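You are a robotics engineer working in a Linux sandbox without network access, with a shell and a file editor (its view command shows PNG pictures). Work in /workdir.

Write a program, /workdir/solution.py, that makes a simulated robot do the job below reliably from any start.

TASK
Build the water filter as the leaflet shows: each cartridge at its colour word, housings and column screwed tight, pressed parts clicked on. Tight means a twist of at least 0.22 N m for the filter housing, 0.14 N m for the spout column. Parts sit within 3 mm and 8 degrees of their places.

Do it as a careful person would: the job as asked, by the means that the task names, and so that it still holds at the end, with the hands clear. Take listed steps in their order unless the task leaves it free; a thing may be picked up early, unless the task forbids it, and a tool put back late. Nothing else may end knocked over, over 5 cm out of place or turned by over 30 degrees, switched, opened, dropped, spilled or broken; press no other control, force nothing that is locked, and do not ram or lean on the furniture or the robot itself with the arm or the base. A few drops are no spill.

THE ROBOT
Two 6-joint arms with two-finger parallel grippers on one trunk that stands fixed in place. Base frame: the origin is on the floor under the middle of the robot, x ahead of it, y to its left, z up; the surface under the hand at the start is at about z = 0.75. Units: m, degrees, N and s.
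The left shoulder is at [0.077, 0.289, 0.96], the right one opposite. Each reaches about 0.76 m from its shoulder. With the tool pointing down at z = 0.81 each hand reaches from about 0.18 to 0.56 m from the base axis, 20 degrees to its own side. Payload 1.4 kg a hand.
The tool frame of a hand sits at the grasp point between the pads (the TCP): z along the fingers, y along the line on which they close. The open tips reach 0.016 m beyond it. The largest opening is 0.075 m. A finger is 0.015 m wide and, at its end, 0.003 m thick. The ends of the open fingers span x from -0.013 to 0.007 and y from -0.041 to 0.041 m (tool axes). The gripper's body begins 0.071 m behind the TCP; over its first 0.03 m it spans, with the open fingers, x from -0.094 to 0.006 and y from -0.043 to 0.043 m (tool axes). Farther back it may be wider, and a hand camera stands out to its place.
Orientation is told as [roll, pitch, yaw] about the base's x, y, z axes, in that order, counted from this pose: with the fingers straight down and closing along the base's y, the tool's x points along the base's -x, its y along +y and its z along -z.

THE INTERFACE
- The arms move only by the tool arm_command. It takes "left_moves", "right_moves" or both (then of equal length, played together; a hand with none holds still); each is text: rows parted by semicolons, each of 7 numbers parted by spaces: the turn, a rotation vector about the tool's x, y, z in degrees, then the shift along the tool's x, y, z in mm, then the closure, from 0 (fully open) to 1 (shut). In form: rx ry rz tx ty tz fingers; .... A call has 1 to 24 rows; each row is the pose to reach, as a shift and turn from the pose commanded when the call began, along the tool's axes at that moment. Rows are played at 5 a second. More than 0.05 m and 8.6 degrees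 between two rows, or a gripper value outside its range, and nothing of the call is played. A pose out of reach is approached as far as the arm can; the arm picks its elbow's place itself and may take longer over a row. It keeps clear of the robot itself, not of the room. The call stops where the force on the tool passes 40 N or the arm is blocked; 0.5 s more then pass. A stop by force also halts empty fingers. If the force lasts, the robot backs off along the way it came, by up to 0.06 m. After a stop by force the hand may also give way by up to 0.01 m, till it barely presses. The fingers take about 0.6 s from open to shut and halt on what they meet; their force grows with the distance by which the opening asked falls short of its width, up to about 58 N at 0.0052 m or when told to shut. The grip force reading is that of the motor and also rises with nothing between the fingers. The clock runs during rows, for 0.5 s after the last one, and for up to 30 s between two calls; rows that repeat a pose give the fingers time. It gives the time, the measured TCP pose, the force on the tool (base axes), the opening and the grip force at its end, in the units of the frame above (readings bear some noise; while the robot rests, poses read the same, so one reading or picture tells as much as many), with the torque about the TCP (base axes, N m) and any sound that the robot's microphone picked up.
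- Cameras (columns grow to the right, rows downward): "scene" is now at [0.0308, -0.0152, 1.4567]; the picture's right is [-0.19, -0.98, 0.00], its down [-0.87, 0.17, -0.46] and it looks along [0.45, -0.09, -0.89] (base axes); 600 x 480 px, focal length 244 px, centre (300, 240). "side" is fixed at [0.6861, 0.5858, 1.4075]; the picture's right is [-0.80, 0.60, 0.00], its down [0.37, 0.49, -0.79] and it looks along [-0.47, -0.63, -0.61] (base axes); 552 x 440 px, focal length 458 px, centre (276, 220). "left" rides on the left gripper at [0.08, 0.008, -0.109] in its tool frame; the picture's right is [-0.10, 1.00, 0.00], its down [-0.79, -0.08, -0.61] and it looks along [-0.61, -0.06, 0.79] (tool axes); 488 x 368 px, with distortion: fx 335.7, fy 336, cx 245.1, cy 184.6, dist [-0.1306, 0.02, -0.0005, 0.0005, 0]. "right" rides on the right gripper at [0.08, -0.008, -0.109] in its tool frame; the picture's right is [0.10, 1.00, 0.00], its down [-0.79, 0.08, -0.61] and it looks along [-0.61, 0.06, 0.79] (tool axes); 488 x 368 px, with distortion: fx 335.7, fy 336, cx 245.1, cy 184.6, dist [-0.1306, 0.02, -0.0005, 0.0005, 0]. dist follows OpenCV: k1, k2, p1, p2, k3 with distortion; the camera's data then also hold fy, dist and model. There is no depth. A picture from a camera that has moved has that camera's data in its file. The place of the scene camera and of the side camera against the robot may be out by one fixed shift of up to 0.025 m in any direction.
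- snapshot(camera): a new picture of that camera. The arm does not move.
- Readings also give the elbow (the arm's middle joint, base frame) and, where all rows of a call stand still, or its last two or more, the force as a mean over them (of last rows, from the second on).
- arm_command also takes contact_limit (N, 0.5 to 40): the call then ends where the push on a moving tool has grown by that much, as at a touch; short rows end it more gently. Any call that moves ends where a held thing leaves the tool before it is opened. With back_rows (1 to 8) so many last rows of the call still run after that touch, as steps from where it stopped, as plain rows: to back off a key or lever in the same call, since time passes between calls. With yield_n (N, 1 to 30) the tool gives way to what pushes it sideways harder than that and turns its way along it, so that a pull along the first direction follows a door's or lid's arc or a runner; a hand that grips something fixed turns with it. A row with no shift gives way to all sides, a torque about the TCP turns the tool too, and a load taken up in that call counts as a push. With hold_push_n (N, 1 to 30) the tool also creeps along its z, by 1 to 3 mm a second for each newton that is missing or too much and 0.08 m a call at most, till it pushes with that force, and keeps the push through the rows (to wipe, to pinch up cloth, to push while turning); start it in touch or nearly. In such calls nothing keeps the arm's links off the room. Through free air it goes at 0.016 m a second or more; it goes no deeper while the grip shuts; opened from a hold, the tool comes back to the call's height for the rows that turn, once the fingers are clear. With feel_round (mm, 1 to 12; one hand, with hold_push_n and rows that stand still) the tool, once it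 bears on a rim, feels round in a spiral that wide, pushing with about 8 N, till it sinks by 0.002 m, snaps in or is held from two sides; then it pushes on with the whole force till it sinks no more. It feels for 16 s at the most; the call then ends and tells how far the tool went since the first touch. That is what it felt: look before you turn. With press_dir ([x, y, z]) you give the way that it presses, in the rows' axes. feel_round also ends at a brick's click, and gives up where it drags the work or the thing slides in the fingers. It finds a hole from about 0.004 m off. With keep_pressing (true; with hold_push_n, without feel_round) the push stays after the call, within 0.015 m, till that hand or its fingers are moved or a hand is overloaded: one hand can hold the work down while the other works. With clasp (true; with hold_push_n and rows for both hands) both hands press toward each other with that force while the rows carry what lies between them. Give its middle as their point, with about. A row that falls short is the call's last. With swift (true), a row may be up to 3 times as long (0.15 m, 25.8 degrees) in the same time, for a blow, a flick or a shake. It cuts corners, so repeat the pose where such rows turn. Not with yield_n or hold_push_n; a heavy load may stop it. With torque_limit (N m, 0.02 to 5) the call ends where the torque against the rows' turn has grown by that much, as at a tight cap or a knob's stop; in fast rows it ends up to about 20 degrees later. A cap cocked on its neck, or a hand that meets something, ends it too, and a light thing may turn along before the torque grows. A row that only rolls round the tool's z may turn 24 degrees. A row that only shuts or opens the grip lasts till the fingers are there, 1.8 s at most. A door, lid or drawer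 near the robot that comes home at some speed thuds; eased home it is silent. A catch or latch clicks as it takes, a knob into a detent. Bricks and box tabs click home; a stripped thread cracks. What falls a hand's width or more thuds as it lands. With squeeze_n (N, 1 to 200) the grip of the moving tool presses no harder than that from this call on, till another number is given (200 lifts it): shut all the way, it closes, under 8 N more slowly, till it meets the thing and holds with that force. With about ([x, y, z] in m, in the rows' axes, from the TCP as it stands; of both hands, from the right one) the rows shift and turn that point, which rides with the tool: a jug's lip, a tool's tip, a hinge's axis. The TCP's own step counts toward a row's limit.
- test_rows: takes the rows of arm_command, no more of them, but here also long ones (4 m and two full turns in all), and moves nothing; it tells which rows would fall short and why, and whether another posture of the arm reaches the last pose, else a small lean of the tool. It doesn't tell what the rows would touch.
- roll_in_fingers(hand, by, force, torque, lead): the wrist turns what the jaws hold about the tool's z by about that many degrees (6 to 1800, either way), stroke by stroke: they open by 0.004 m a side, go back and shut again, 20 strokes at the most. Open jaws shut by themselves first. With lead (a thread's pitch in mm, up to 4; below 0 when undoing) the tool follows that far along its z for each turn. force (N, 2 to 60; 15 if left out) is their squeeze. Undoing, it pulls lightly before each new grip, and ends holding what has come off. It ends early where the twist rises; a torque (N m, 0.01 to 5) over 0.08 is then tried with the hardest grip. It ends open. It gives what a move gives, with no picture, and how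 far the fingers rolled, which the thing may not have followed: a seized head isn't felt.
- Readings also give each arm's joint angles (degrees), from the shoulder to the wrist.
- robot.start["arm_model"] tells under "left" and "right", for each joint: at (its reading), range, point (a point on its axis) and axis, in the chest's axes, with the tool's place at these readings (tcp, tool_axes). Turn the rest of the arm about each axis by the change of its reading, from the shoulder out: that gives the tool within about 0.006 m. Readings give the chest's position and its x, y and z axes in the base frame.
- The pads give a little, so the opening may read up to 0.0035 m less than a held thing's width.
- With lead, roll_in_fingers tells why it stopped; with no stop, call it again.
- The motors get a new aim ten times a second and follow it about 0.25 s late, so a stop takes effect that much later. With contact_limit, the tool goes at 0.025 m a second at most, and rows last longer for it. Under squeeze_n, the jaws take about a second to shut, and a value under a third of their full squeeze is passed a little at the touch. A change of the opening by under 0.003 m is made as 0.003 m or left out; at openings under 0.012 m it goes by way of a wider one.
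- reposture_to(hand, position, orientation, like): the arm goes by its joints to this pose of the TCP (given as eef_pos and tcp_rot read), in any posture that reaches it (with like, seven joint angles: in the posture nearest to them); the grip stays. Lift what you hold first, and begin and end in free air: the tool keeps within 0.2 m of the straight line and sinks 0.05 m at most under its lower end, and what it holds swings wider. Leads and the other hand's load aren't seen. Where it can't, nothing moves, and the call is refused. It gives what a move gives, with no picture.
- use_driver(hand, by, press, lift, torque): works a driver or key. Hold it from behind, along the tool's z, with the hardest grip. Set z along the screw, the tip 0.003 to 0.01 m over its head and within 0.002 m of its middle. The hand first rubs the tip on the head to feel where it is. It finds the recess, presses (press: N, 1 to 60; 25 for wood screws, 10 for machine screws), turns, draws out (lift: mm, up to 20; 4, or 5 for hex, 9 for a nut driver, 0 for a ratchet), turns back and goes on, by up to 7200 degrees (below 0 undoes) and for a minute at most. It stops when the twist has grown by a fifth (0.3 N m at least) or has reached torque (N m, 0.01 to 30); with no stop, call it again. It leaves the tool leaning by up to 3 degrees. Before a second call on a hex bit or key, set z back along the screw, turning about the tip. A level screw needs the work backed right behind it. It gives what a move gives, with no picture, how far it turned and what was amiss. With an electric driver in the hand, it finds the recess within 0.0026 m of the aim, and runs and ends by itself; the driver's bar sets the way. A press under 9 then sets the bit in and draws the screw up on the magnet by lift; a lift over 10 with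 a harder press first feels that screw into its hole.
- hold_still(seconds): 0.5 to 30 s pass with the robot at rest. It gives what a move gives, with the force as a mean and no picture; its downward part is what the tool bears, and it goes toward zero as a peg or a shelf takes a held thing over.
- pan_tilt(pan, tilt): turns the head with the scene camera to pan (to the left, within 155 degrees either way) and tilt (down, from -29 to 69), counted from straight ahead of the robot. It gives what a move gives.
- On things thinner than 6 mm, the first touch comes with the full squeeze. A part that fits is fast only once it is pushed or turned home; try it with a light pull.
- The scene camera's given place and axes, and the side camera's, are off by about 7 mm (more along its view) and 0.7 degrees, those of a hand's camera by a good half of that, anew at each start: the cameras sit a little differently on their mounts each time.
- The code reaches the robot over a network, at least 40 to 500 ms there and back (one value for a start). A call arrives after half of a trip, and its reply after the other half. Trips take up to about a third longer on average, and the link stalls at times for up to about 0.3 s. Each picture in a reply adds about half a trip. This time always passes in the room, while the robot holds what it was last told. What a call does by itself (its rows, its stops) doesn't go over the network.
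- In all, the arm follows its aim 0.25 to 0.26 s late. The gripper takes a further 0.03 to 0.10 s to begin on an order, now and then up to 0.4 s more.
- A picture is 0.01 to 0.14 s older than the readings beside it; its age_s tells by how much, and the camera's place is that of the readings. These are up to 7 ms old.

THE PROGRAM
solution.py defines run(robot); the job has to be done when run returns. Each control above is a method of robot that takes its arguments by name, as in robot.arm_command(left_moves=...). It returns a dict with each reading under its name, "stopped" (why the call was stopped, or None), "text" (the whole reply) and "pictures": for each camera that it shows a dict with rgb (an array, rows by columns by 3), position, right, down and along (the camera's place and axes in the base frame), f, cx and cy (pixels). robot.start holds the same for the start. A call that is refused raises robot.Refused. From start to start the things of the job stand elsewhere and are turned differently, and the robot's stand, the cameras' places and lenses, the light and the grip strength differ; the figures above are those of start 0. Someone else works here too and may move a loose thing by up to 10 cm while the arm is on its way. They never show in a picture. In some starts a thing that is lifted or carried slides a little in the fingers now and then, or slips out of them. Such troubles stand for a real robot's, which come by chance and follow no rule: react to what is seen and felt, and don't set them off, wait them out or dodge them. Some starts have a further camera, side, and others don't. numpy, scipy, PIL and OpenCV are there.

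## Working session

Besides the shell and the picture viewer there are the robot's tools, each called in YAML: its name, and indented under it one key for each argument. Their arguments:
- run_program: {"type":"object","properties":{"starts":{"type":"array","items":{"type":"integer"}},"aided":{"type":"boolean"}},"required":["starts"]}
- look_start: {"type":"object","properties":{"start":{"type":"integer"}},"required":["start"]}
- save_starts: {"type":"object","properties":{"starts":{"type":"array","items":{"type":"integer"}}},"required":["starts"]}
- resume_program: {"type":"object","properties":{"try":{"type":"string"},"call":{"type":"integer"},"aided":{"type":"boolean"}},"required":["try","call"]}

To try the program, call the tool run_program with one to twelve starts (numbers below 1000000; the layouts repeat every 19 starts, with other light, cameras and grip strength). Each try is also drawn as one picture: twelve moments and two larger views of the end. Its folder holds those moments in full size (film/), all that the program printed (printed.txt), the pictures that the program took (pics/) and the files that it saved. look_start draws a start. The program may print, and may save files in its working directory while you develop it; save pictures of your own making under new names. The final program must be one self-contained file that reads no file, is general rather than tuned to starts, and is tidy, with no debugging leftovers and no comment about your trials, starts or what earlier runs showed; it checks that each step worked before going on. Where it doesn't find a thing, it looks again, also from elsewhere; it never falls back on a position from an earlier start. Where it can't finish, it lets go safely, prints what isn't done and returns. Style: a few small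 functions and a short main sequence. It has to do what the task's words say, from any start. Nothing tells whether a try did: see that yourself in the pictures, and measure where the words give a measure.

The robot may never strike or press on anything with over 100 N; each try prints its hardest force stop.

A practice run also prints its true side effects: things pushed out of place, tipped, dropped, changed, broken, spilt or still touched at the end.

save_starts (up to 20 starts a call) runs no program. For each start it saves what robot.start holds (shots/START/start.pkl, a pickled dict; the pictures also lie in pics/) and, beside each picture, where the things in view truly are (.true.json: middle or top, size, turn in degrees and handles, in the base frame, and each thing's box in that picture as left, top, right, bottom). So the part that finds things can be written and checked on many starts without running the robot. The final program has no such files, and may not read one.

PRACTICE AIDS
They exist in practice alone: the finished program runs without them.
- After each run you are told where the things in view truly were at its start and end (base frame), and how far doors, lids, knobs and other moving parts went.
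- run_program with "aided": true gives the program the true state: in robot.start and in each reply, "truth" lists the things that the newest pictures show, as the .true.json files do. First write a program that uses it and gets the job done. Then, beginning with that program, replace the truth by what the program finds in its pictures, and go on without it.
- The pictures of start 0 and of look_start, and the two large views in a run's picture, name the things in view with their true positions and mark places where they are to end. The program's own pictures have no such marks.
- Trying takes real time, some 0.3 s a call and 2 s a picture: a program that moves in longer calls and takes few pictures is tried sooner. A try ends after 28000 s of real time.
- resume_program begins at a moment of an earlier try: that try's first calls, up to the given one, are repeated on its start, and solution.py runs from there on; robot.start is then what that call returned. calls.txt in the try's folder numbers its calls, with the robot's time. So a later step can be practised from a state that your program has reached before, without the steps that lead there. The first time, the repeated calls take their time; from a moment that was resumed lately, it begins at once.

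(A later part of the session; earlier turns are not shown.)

View /workdir/v/a.png

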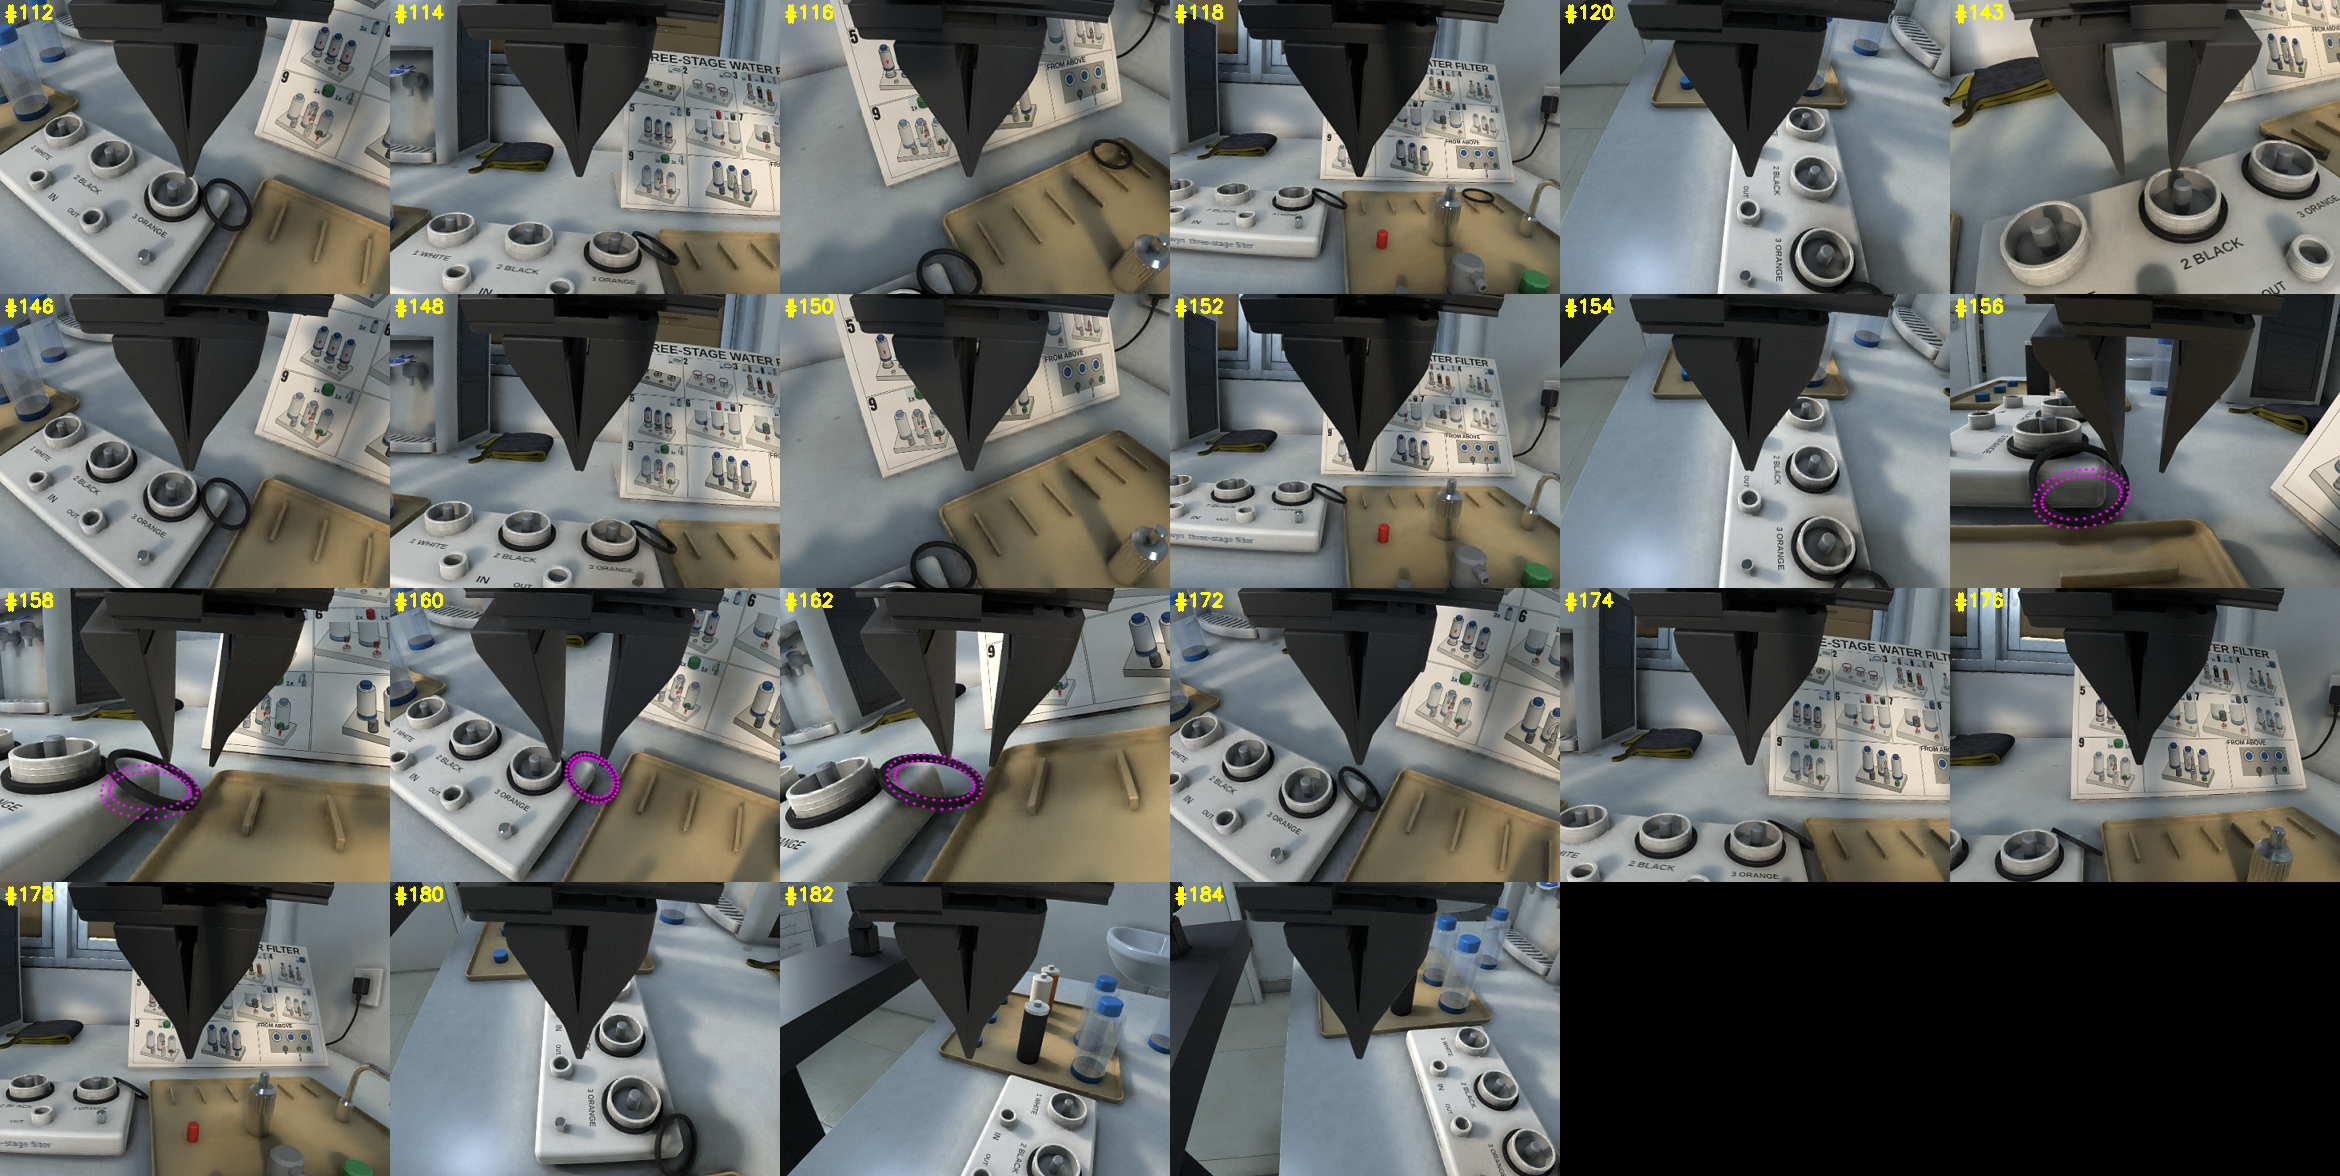

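```bash
cd /workdir && ls && wc -l src/*.py && cat b.sh && cat final.py
```

```text
__pycache__
b.sh
ba.pkl
ba.py
ba2.pkl
ba2.py
blob.py
calls.py
cm.pkl
core0.py
cov.py
cov2.py
cov3.py
dev.py
e1.py
e2.py
e3.py
e4.py
e5.py
ed.py
em.py
em2.py
em3.py
exp.py
fi.py
final.py
final_v1.py
final_v2.py
fr.py
fs.py
k2.py
kfit.py
kin.py
lay.py
mkwords.py
mos.py
off.py
old
p2.py
p3.py
pics
pm.py
pm2.py
prof.py
reach.py
runs
sf.py
sf2.py
shots
sm.sh
solution.py
sp.pkl
spouts.pkl
src
src_v1
src_v10
src_v2
src_v3
src_v4
src_v5
src_v6
src_v7
src_v8
src_v9
st.py
st.sh
start0
sv.pkl
t1.py
t10.py
t11.py
t12.py
t13.py
t14.py
t15.py
t16.py
t17.py
t18.py
t19.py
t2.py
t20.py
t21.py
t22.py
t23.py
t24.py
t25.py
t26.py
t27.py
t28.py
t29.py
t3.py
t30.py
t31.py
t32.py
t33.py
t34.py
t35.py
t36.py
t37.py
t38.py
t39.py
t4.py
t40.py
t41.py
t42.py
t43.py
t44.py
t45.py
t46.py
t47.py
t48.py
t49.py
t5.py
t50.py
t51.py
t52.py
t53.py
t54.py
t55.py
t56.py
t57.py
t58.py
t59.py
t6.py
t60.py
t61.py
t62.py
t63.py
t64.py
t65.py
t66.py
t67.py
t68.py
t7.py
t70.py
t71.py
t72.py
t73.py
t74.py
t75.py
t8.py
t9.py
tri.py
trunkB.pkl
trunkC.pkl
trunkD.pkl
v
vis.py
x1.py
x2.py
x3.py
x4.py
   169 src/a_geometry.py
    26 src/b_words.py
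     1 src/blob.py
   169 src/c_view.py
   144 src/d_rig.py
    69 src/dev.py
   231 src/e_hand.py
   166 src/f_shapes.py
   131 src/g_find.py
   306 src/h_bench.py
   174 src/i_plan.py
   474 src/j_skills.py
    43 src/k_job.py
  2103 total
#!/bin/bash
cd /workdir; cat src/[a-z]_*.py src/dev.py "$@" > solution.py; python3 -m py_compile solution.py
import glob,re,ast,builtins
text=''.join(open(f).read() for f in sorted(glob.glob('src/[a-z]_*.py')))
out=[l for l in text.split('\n') if not re.match(r'\s*(say\(|fitted\(|mark\(|pre=|if .*: say\()',l)]
text='\n'.join(out)
text=re.sub(r'\n+(# -{20,})',r'\n\n\n\1',text).rstrip('\n')+'\n'
open('solution.py','w').write(text)
tree=ast.parse(text)
loaded={n.id for n in ast.walk(tree) if isinstance(n,ast.Name) and isinstance(n.ctx,ast.Load)}|{n.attr for n in ast.walk(tree) if isinstance(n,ast.Attribute) and isinstance(n.ctx,ast.Load)}
stored={n.id for n in ast.walk(tree) if isinstance(n,ast.Name) and not isinstance(n.ctx,ast.Load)}|{a.arg for a in ast.walk(tree) if isinstance(a,ast.arg)}|{n.name for n in ast.walk(tree) if isinstance(n,(ast.FunctionDef,ast.ClassDef,ast.ExceptHandler))}|{(a.asname or a.name) for a in ast.walk(tree) if isinstance(a,ast.alias)}
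print('undefined',{n.id for n in ast.walk(tree) if isinstance(n,ast.Name)}-stored-set(dir(builtins)))
print('unused global',(stored|{n.attr for n in ast.walk(tree) if isinstance(n,ast.Attribute)})-loaded-{None,'_','run','__init__'})
for f in ast.walk(tree):
    if isinstance(f,ast.FunctionDef):
        ld={n.id for n in ast.walk(f) if isinstance(n,ast.Name) and isinstance(n.ctx,ast.Load)}
        st={n.id for n in ast.walk(f) if isinstance(n,ast.Name) and not isinstance(n.ctx,ast.Load)}|{a.arg for a in ast.walk(f) if isinstance(a,ast.arg)}
        if st-ld-{'_','self'}: print('unused in',f.name,st-ld-{'_','self'})
L=text.split('\n');print(len(L),'lines; over 130:',sum(len(l)>130 for l in L),'max',max(map(len,L)))
```

```bash
cd /workdir && cat src/f_shapes.py src/g_find.py
```

```text
# ---------------------------------------------------------------- the parts' shapes

# Two chroma figures and their tolerance; how red, green and blue change on leaving the colour (0: any way);
# and the brightness, against the bright parts of a picture, at which a pixel surely hasn't and surely has it.
Colour = namedtuple('Colour', 'red green tolerance cue shade', defaults=((0, 0, 0), (-1, 0)))
BLUE = Colour(-.14, -.23, .13, (1.1, 0, -.7))
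ORANGE = Colour(.3, .14, .11, (-1, 1, 0))
RED = Colour(.5, 0, .2, (-1, 1, 0))
GREEN = Colour(-.27, .19, .16, (1.3, -1.3, 0))
BLACK = Colour(0, -.02, .12, (.58, .58, .58), (.45, .3))
WHITE = Colour(.01, .02, .08, shade=(.27, .4))
PALE = Colour(0, 0, .08, shade=(.12, .25))
MIRROR = Colour(0, 0, 9)
CLEAR = None


class Shape:
    """Upright drums (bottom, top, radius, colour) and tubes (centre line, radius, colour), in millimetres.
    The uppermost drum may have a bevel, and the last tube a dark bore at its end."""

    def __init__(self, drums=(), tubes=(), bevel=0, bore=0):
        self.bore = bore * MM
        self.bevels = np.r_[np.zeros(len(drums))[1:], bevel * MM]
        self.drums = [(low * MM, high * MM, radius * MM, colour) for low, high, radius, colour in drums]
        self.tubes = [(np.array(line) * MM, radius * MM, colour) for line, radius, colour in tubes]
        pieces = [(np.vstack([circle(UP * z, radius, 0, 12)[0] for z in (low, high)]), colour) for low, high, radius, colour in self.drums]
        pieces += [(np.vstack([line[k:k + 4] + way * radius for way in (*np.eye(3), *-np.eye(3))]), colour)
                   for line, radius, colour in self.tubes for k in range(0, len(line) - 1, 3)]
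        self.corners = np.vstack([corners for corners, _ in pieces])
        self.bodies = [corners for corners, colour in pieces if colour is not CLEAR]
        self.height, self.hidden = self.corners[:, 2].max(), -1
        self.keyed, self.tall = bool(drums and tubes), self.height > 40 * MM
        self.core = Shape(drums) if self.keyed else self
        self.radius = norm(self.core.corners[:, :2], axis=1).max()
        self.slender = not tubes and self.height > 2.5 * self.radius

    def postures(self, point):
        """The poses in which the shape may rest with its middle over this point: standing and, if it is slender, lying."""
        count = int(np.pi * self.height / (6 * MM)) | 1 if self.slender else 0
        lying = frame(turn(1, np.pi / 2), (-self.height / 2, 0, self.radius))
        return [flat(*point)] + [flat(*point, 2 * np.pi * k / count) @ lying for k in range(count)]

    def sunk(self, depth):
        """The same shape, of which nothing shows below this height."""
        shape = copy.copy(self)
        shape.hidden = depth
        return shape

    def front(self):
        """The same shape, of which only the nozzle or hook shows."""
        shape = copy.copy(self)
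        shape.drums = [(*drum[:3], CLEAR) for drum in self.drums]
        return shape

    def visible(self, points, eye):
        rays = points[:, None] + unit(eye - points)[:, None] * np.geomspace(MM, .12, 24)[:, None]
        away, z = np.hypot(rays[..., 0], rays[..., 1]), rays[..., 2]
        hits = [(z > low - 1e-5) & (z < high + 1e-5) & (away < np.minimum(radius, radius - bevel + high - z) - MM / 10)
                for (low, high, radius, _), bevel in zip(self.drums, self.bevels)]
        for line, radius, _ in self.tubes * self.keyed:
            ahead = np.linspace(line[:-1], line[1:], 4).reshape(-1, 3) - points[:, None]
            along = (ahead * unit(eye - points)[:, None]).sum(2)
            hits.append((along > 4 * radius) & ((ahead ** 2).sum(2) - along ** 2 < radius ** 2))
        return (points[:, 2] > self.hidden) & ~np.hstack([np.zeros((len(points), 1), bool), *hits]).any(1)

    def blocks(self, T):
        """The room that the shape takes at the pose T."""
        rods = [(UP * low, UP * high, radius) for low, high, radius, _ in self.drums]
        rods += [(line[0], line[-1] * [1, 1, 0] + UP * line[:, 2].max(), radius) for line, radius, _ in self.tubes]
        rods = rods if self.drums else [(UP * self.height, UP * self.height, self.radius)]
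        return [block(*carry(T, [a, b]), radius, radius * norm(np.cross(T[:3, :3] @ unit(b - a), UP))) for a, b, radius in rods]

    def outline(self, eye):
        """The edges that show from the point eye."""
        lines, tubes = [], list(self.tubes)
        for k, ((low, high, radius, colour), bevel) in enumerate(zip(self.drums, self.bevels)):
            if colour is CLEAR:
                continue
            count = 24 if radius > 8 * MM else 12
            points, along, out, cue = circle(UP * high, radius - bevel, colour.cue, count)
            far = (out @ eye < 0)[:, None]
            points += far * (((eye - points) * (out + UP)).sum(1, keepdims=True) > 0) * (out - UP) * bevel
            covered = k + 1 < len(self.drums) and self.drums[k + 1][2] > radius - MM
            lines.append((points, along, np.tile(UP, (count, 1)), cue) if covered else (points, along, out, cue * far * steep(eye, high)))
            if k == 0 or any(colour.cue):
                lines.append(circle(UP * low, radius, colour.cue, count))
            if high - low > 7 * MM:
                count = 3 + int((high - low) / (12 * MM))
                tubes.append((np.linspace(low + 2 * MM, high - 2 * MM, count)[:, None] * UP, radius, colour))
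        for line, radius, colour in tubes:
            along, toward = unit(np.gradient(line, axis=0)), eye - line
            toward -= along * (toward * along).sum(1, keepdims=True)
            for side in (-1, 1):
                out = unit(side * np.cross(along, unit(toward)) + toward * radius / (toward ** 2).sum(1, keepdims=True))
                lines.append((line + out * radius, along, out, np.ones((len(line), 3)) * colour.cue))
        outline = join(lines + (self.hook_ends(eye) if self.keyed and self.tall and abs(unit(eye)[1]) < .2 else []))
        shown = self.visible(outline[0], eye)
        outline = tuple(column[shown] for column in outline)
        if self.bore and unit(eye - self.tubes[-1][0][-1])[0] > .3:
            points, along, out, cue = circle(0, self.bore, BRIGHTER, 12)
            outline = join([outline, (points[:, ::-1] + self.tubes[-1][0][-1], along[:, ::-1], out[:, ::-1], cue)])
        return outline

    def hook_ends(self, eye):
        """The crest and the mouth of a hook, which alone tell its height and distance when it points at the eye."""
        line, radius, colour = self.tubes[-1]
        rays = unit(line - eye)
        crest = rays[:, 2].argmax()
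        side = unit(np.cross(rays[crest], UP))
        out = np.array([np.cross(side, rays[crest]) * np.cos(a) + side * np.sin(a) * way for a in (.3, .45, .6, .75, .9) for way in (-1, 1)])
        mouth = circle(line[-1], radius, colour.cue, 24)
        near = mouth[2] @ unit((eye - line[-1]) * [1, 1, 0]) > .5
        return [(line[crest] + out * radius, np.cross(out, rays[crest]), out, 0 * out), tuple(column[near] for column in mouth)]

    def skin(self, eye):
        """Points on the faces that show from the point eye, by colour."""
        facing = np.arctan2(eye[1], eye[0]) + np.array([-.6, 0, .6])
        facing = np.c_[np.cos(facing), np.sin(facing), np.zeros(3)]
        patches = [(line + unit(eye - line) * radius, colour) for line, radius, colour in self.tubes]
        for low, high, radius, colour in self.drums:
            wall = [facing * radius + UP * (low + (high - low) * t) for t in (.3, .7)] * int(high - low > 7 * MM)
            top = [circle(UP * (high + MM / 50), radius * .65, 0, 6)[0]] * int(steep(eye, high) or not wall)
            patches.append((np.vstack(wall + top), colour))
        skins = {colour: np.vstack([points for points, other in patches if other == colour]) for _, colour in patches}
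        skins = [(points[self.visible(points, eye)], colour) for colour, points in skins.items() if colour not in (CLEAR, MIRROR)]
        return [skin for skin in skins if len(skin[0])]


def steep(eye, height):
    """Whether a glossy level face at this height shows the eye its own colour rather than its surroundings."""
    return eye[2] - height > .55 * norm(eye[:2])


def arc(x, z, radius, start, end, count):
    return [(x + radius * np.cos(a), 0, z + radius * np.sin(a)) for a in rad(np.linspace(start, end, count))]


def cartridge(colour):
    return Shape([(0, 94, 19.1, colour), (94, 100, 19.3, PALE), (100, 108.3, 6, PALE)], bevel=.4)


# How many there are; the levels for the fingertips; the squeeze; how far it goes into what takes it, and how high over
# the deck it then sits; and for a part with a front, the headings that the hand may have against it and how far it
# leans forward on its peg.
Part = namedtuple('Part', 'shape count levels squeeze entry seat turns lean', defaults=(0, (0,), 0))
WALL = 25.8
HOOK = (arc(24.8, 62.8, 24.8, 180, 90, 10) + [(x, 0, 87.6) for x in range(28, 49, 4)] + arc(50.8, 74.9, 12.7, 90, 0, 8)
        + [(63.5, 0, z) for z in (71.5, 68, 65, 61.7)])
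PARTS = {
    'housing': Part(Shape([(0, 13.2, 27.4, BLUE), (13.2, 115.4, 26.5, CLEAR), (115.4, 133, 16.8, BLUE)], bevel=2), 3, (69, 118), 35, 10, 4),
    'orange cartridge': Part(cartridge(ORANGE), 1, (50, 66, 82), 30, 19),
    'black cartridge': Part(cartridge(BLACK), 1, (50, 66, 82), 30, 19),
    'white cartridge': Part(cartridge(WHITE), 1, (50, 66, 82), 30, 19),
    'cap': Part(Shape([(0, 14, 11.8, BLUE)], bevel=1.2), 3, (4,), 25, 8, 100),
    'knob': Part(Shape([(0, 18.9, 13.2, GREEN)], bevel=2.2), 1, (5, 8), 50, 9.5),
    'limiter': Part(Shape([(0, 19.4, 6.2, RED)], bevel=.8), 1, (10,), 20, 11.2),
    'seal': Part(Shape(tubes=[([(x, z, 2) for x, _, z in arc(0, 0, WALL, 0, 350, 36)], 2.15, BLACK)]), 3, (0,), 8, 5, 14, (0, 180)),
    'column': Part(Shape([(0, 54.6, 14.8, MIRROR), (54.6, 60, 9.5, PALE), (60, 72.8, 5.3, PALE)], bevel=.4), 1, (34, 42), 30, 11.2),
    'elbow': Part(Shape([(0, 34, 14.5, PALE), (34, 37, 12, PALE)],
                        [([(x, 0, 29) for x in xs], radius, PALE) for xs, radius in (((16, 18), 5.6), ((22, 23.5, 25), 4.9), ((27, 27.9), 4.1))],
                        bore=2.5),
                  1, (14, 22), 50, 11.2, 0, (180, 170, 190, 160, 200, 150, 210, 0, 15, -15)),
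    'strainer': Part(Shape([(0, 19.3, 6.5, PALE)], bevel=.2), 1, (10,), 20, 11.2),
    'spout': Part(Shape([(0, 26.9, 9.8, MIRROR), (26.9, 29.4, 7, PALE), (29.4, 60, 4.25, MIRROR)], [(HOOK, 4.25, MIRROR)]), 1, (46,), 50, 13, 60, (180, 0), 3.3),
}

# ---------------------------------------------------------------- finding shapes in pictures

def likeness(view, colour):
    """How well each pixel has this colour, from 0 to 255. The dark grey fingers give the white balance."""
    if colour not in view.maps:
        fingers = np.zeros(view.grey.shape, np.uint8)
        for piece in view.gripper[[1, 4]]:
            cv2.fillConvexPoly(fingers, cv2.convexHull(piece.round().astype(np.int32)), 1)
        grey = view.rgb[(fingers > 0) & (view.grey < np.percentile(view.grey[fingers > 0], 70))].mean(0) + 3
        r, g, b = np.moveaxis(view.rgb * grey.mean() / grey, 2, 0)
        total = r + g + b
        red, green, shade = (r - g) / (total + 12), (g - b) / (total + 12), total / np.percentile(total[::3, ::3], 90)
        like = np.exp(-((red - colour.red) ** 2 + (green - colour.green) ** 2) ** 2 / colour.tolerance ** 4)
        view.maps[colour] = np.uint8(255 * like * np.clip((shade - colour.shade[0]) / (colour.shade[1] - colour.shade[0]), 0, 1))
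    return view.maps[colour]


def edge_maps(view):
    """For eight directions, one below the other: how surely an edge across that direction runs by each pixel."""
    if 'edges' not in view.maps:
        rgb = cv2.GaussianBlur(view.rgb, (0, 0), .7)
        gx, gy = (cv2.Sobel(rgb, -1, *d) / 8 / (rgb.mean(2, keepdims=True) + 15) for d in ((1, 0), (0, 1)))
        across = [norm(gx * np.cos(a) + gy * np.sin(a), axis=2) for a in np.arange(8, dtype=np.float32) * np.pi / 8]
        maps = [np.clip((across[k] - 1.5 * across[k - 4] - .005) / .04, 0, 1) for k in range(8)]
        view.maps['edges'] = cv2.dilate(np.uint8(255 * np.vstack(maps)), np.ones((3, 3)))
    return view.maps['edges']


def colour_score(view, shape, T, shifts):
    """For each shift of the pose T, how well the worst of the shape's colours suits the picture, outside the hand's shadow."""
    scores = [np.ones(len(shifts))]
    for points, colour in shape.skin(carry(inv(T), view.pose[:3, 3])):
        pixels, seen = view.sight(points, T, shifts)
        seen &= (carry(T, points) - view.tool[:3, 3]) @ view.tool[:3, 2] + (shifts @ view.tool[:3, 2])[:, None] > -20 * MM
        scores.append(((sample(likeness(view, colour), pixels) * seen).sum(1) / 255 + .4) / (seen.sum(1) + .5))
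    return np.min(scores, 0)


def edge_score(view, shape, T, shifts):
    """For each shift of the pose T, how much of the shape's outline is there and how much of it is in sight."""
    outline = shape.outline(carry(inv(T), view.pose[:3, 3]))
    way = (np.arctan2(*view.normals(outline, T).T[::-1]) * 8 / np.pi).round() % 8
    pixels, seen = view.sight(outline[0], T, shifts)
    pixels[..., 1] += way * len(view.grey)
    return (sample(edge_maps(view), pixels) * seen).sum(1) / 255 / (seen.sum(1) + 3), seen.mean(1)


def weight(view, T):
    """How much a view tells of a thing at the pose T."""
    return min(1, (.3 / norm(view.pose[:3, 3] - T[:3, 3])) ** 2)


def grid(cells, step):
    line = (np.arange(cells) - (cells - 1) / 2) * step
    return np.array([(x, y, 0) for x in line for y in line])


def scan(views, shape, T, tiles, cells=30, step=3 * MM):
    """How well the shape suits all the views at each place of a grid of tiles round the pose T: shifts and scores."""
    shifts = grid(cells, step)
    middles = (np.moveaxis(np.indices((*tiles, 1)), 0, -1)[:, :, 0] - np.subtract((*tiles, 1), 1) / 2) * cells * step
    total, weights = np.zeros((2, tiles[0] * cells, tiles[1] * cells))
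    for view in views:
        score, share = np.zeros((2, *total.shape))
        for i, j in np.ndindex(*tiles):
            at, tile = frame(p=middles[i, j]) @ T, np.s_[i * cells:(i + 1) * cells, j * cells:(j + 1) * cells]
            seen = view.sight(UP[None] * shape.height / 2, at, shifts)[1][:, 0] if weight(view, at) > .3 else [0]
            if np.mean(seen) > .1:
                suits = colour_score(view, shape, at, shifts)
                edges, seen = edge_score(view, shape, at, shifts) if (suits * seen).max() > .3 else (0, seen)
                score[tile], share[tile] = np.reshape([suits * edges, seen ** 2 * weight(view, at)], (2, cells, cells))
        total += cv2.dilate(score, np.ones((3, 3))) * share
        weights += share
    score = cv2.GaussianBlur(total / (weights + .5), (0, 0), .7)
    shifts = (middles[:, None, :, None] + shifts.reshape(cells, 1, cells, 3)).reshape(*total.shape, 3)
    return shifts, score - cv2.GaussianBlur(score, (0, 0), 24 * MM / step)


def best_heading(views, shape, T):
    """The pose T, turned so that the shape's nozzle or hook suits the views best."""
    def suits(T):
        found = [(edge_score(view, shape, T, grid(5, 1.5 * MM)), weight(view, T)) for view in views]
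        return sum((edges * seen).max() * share for (edges, seen), share in found)

    return max((T @ flat(0, 0, 0, rad(degrees)) for degrees in range(0, 360, 6)), key=suits)


def agreement(view, shape, T, level=False):
    """How well a shape's edges, or its level ones alone, are met in a picture, and how much of them is in sight."""
    lines = shape.outline(carry(inv(T), view.pose[:3, 3]))
    pixels, normals, contrast = view.edges(lines, T, 3)
    seen = np.isfinite(contrast)
    if level:
        seen &= abs((normals * unit(view.project(lines[0] + UP * MM, T) - view.project(lines[0], T))).sum(1)) > .6
    misses = ((view.project(lines[0], T) - pixels) * normals).sum(1)
    edges = np.minimum(contrast / .12, 1) * np.exp(-(misses / (.8 + .1 / norm(view.pose[:3, 3] - T[:3, 3]))) ** 2)
    return edges[seen].sum() / (seen.sum() + 3), seen.mean()


def fit(view, shape, T, doubt, guess):
    """Fits a shape, expected at the pose T, to a picture. Gives the pose, how well it suits and how much is in sight."""
    def match(T, reach):
        return edge_matches(view, shape.outline(carry(inv(T), view.pose[:3, 3])), T, reach)

    T = T @ twist(adjust(view, T, doubt, match, (8, 4, 2), guess)[0])
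    edges, seen = agreement(view, shape, T)
    return T, edges * colour_score(view, shape, T, grid(1, 0))[0], seen


def sharpness(view, shape, T):
    """How much of a shape's outline lies on edges that stand out from what is right beside them."""
    outline = shape.outline(carry(inv(T), view.pose[:3, 3]))
    (pixels, seen), normals = view.sight(outline[0], T), view.normals(outline, T)
    profile = sample(view.rgb, pixels[:, None] + np.arange(-4.5, 4.6, .75)[:, None] * normals[:, None])
    change = norm(profile[:, 2:] - profile[:, :-2], axis=2) / (profile.mean((1, 2))[:, None] + 15)
    return np.clip((change[:, 4:7].max(1) - change[:, [0, 1, -2, -1]].mean(1)) / .1, 0, 1)[seen].sum() / (seen.sum() + 3)


def fit_front(view, shape, T, doubt, guess):
    """Fits a shape as fit does, but tries the headings near the guess's at which its nozzle or hook seems to show."""
    def worth(found):
        return found[1] + 3 * sharpness(view, front, found[0]) - .7 * abs(heading(inv(guess) @ found[0])) ** .5

    angles, front = rad(np.arange(-24, 25)), shape.front()
    scores = [max(sharpness(view, front, swivelled(guess, angle) @ frame(p=(0, y * MM, 0))) for y in (-.5, 0, .5)) for angle in angles]
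    scores, likely = np.convolve(scores, (.25, .5, .25), 'same'), [0]
    for _ in range(4):
        likely.append(angles[scores.argmax()])
        scores[abs(angles - likely[-1]) < rad(3.5)] = 0
    return max((fit(view, shape, swivelled(T, angle), doubt, swivelled(guess, angle)) for angle in likely), key=worth)
```

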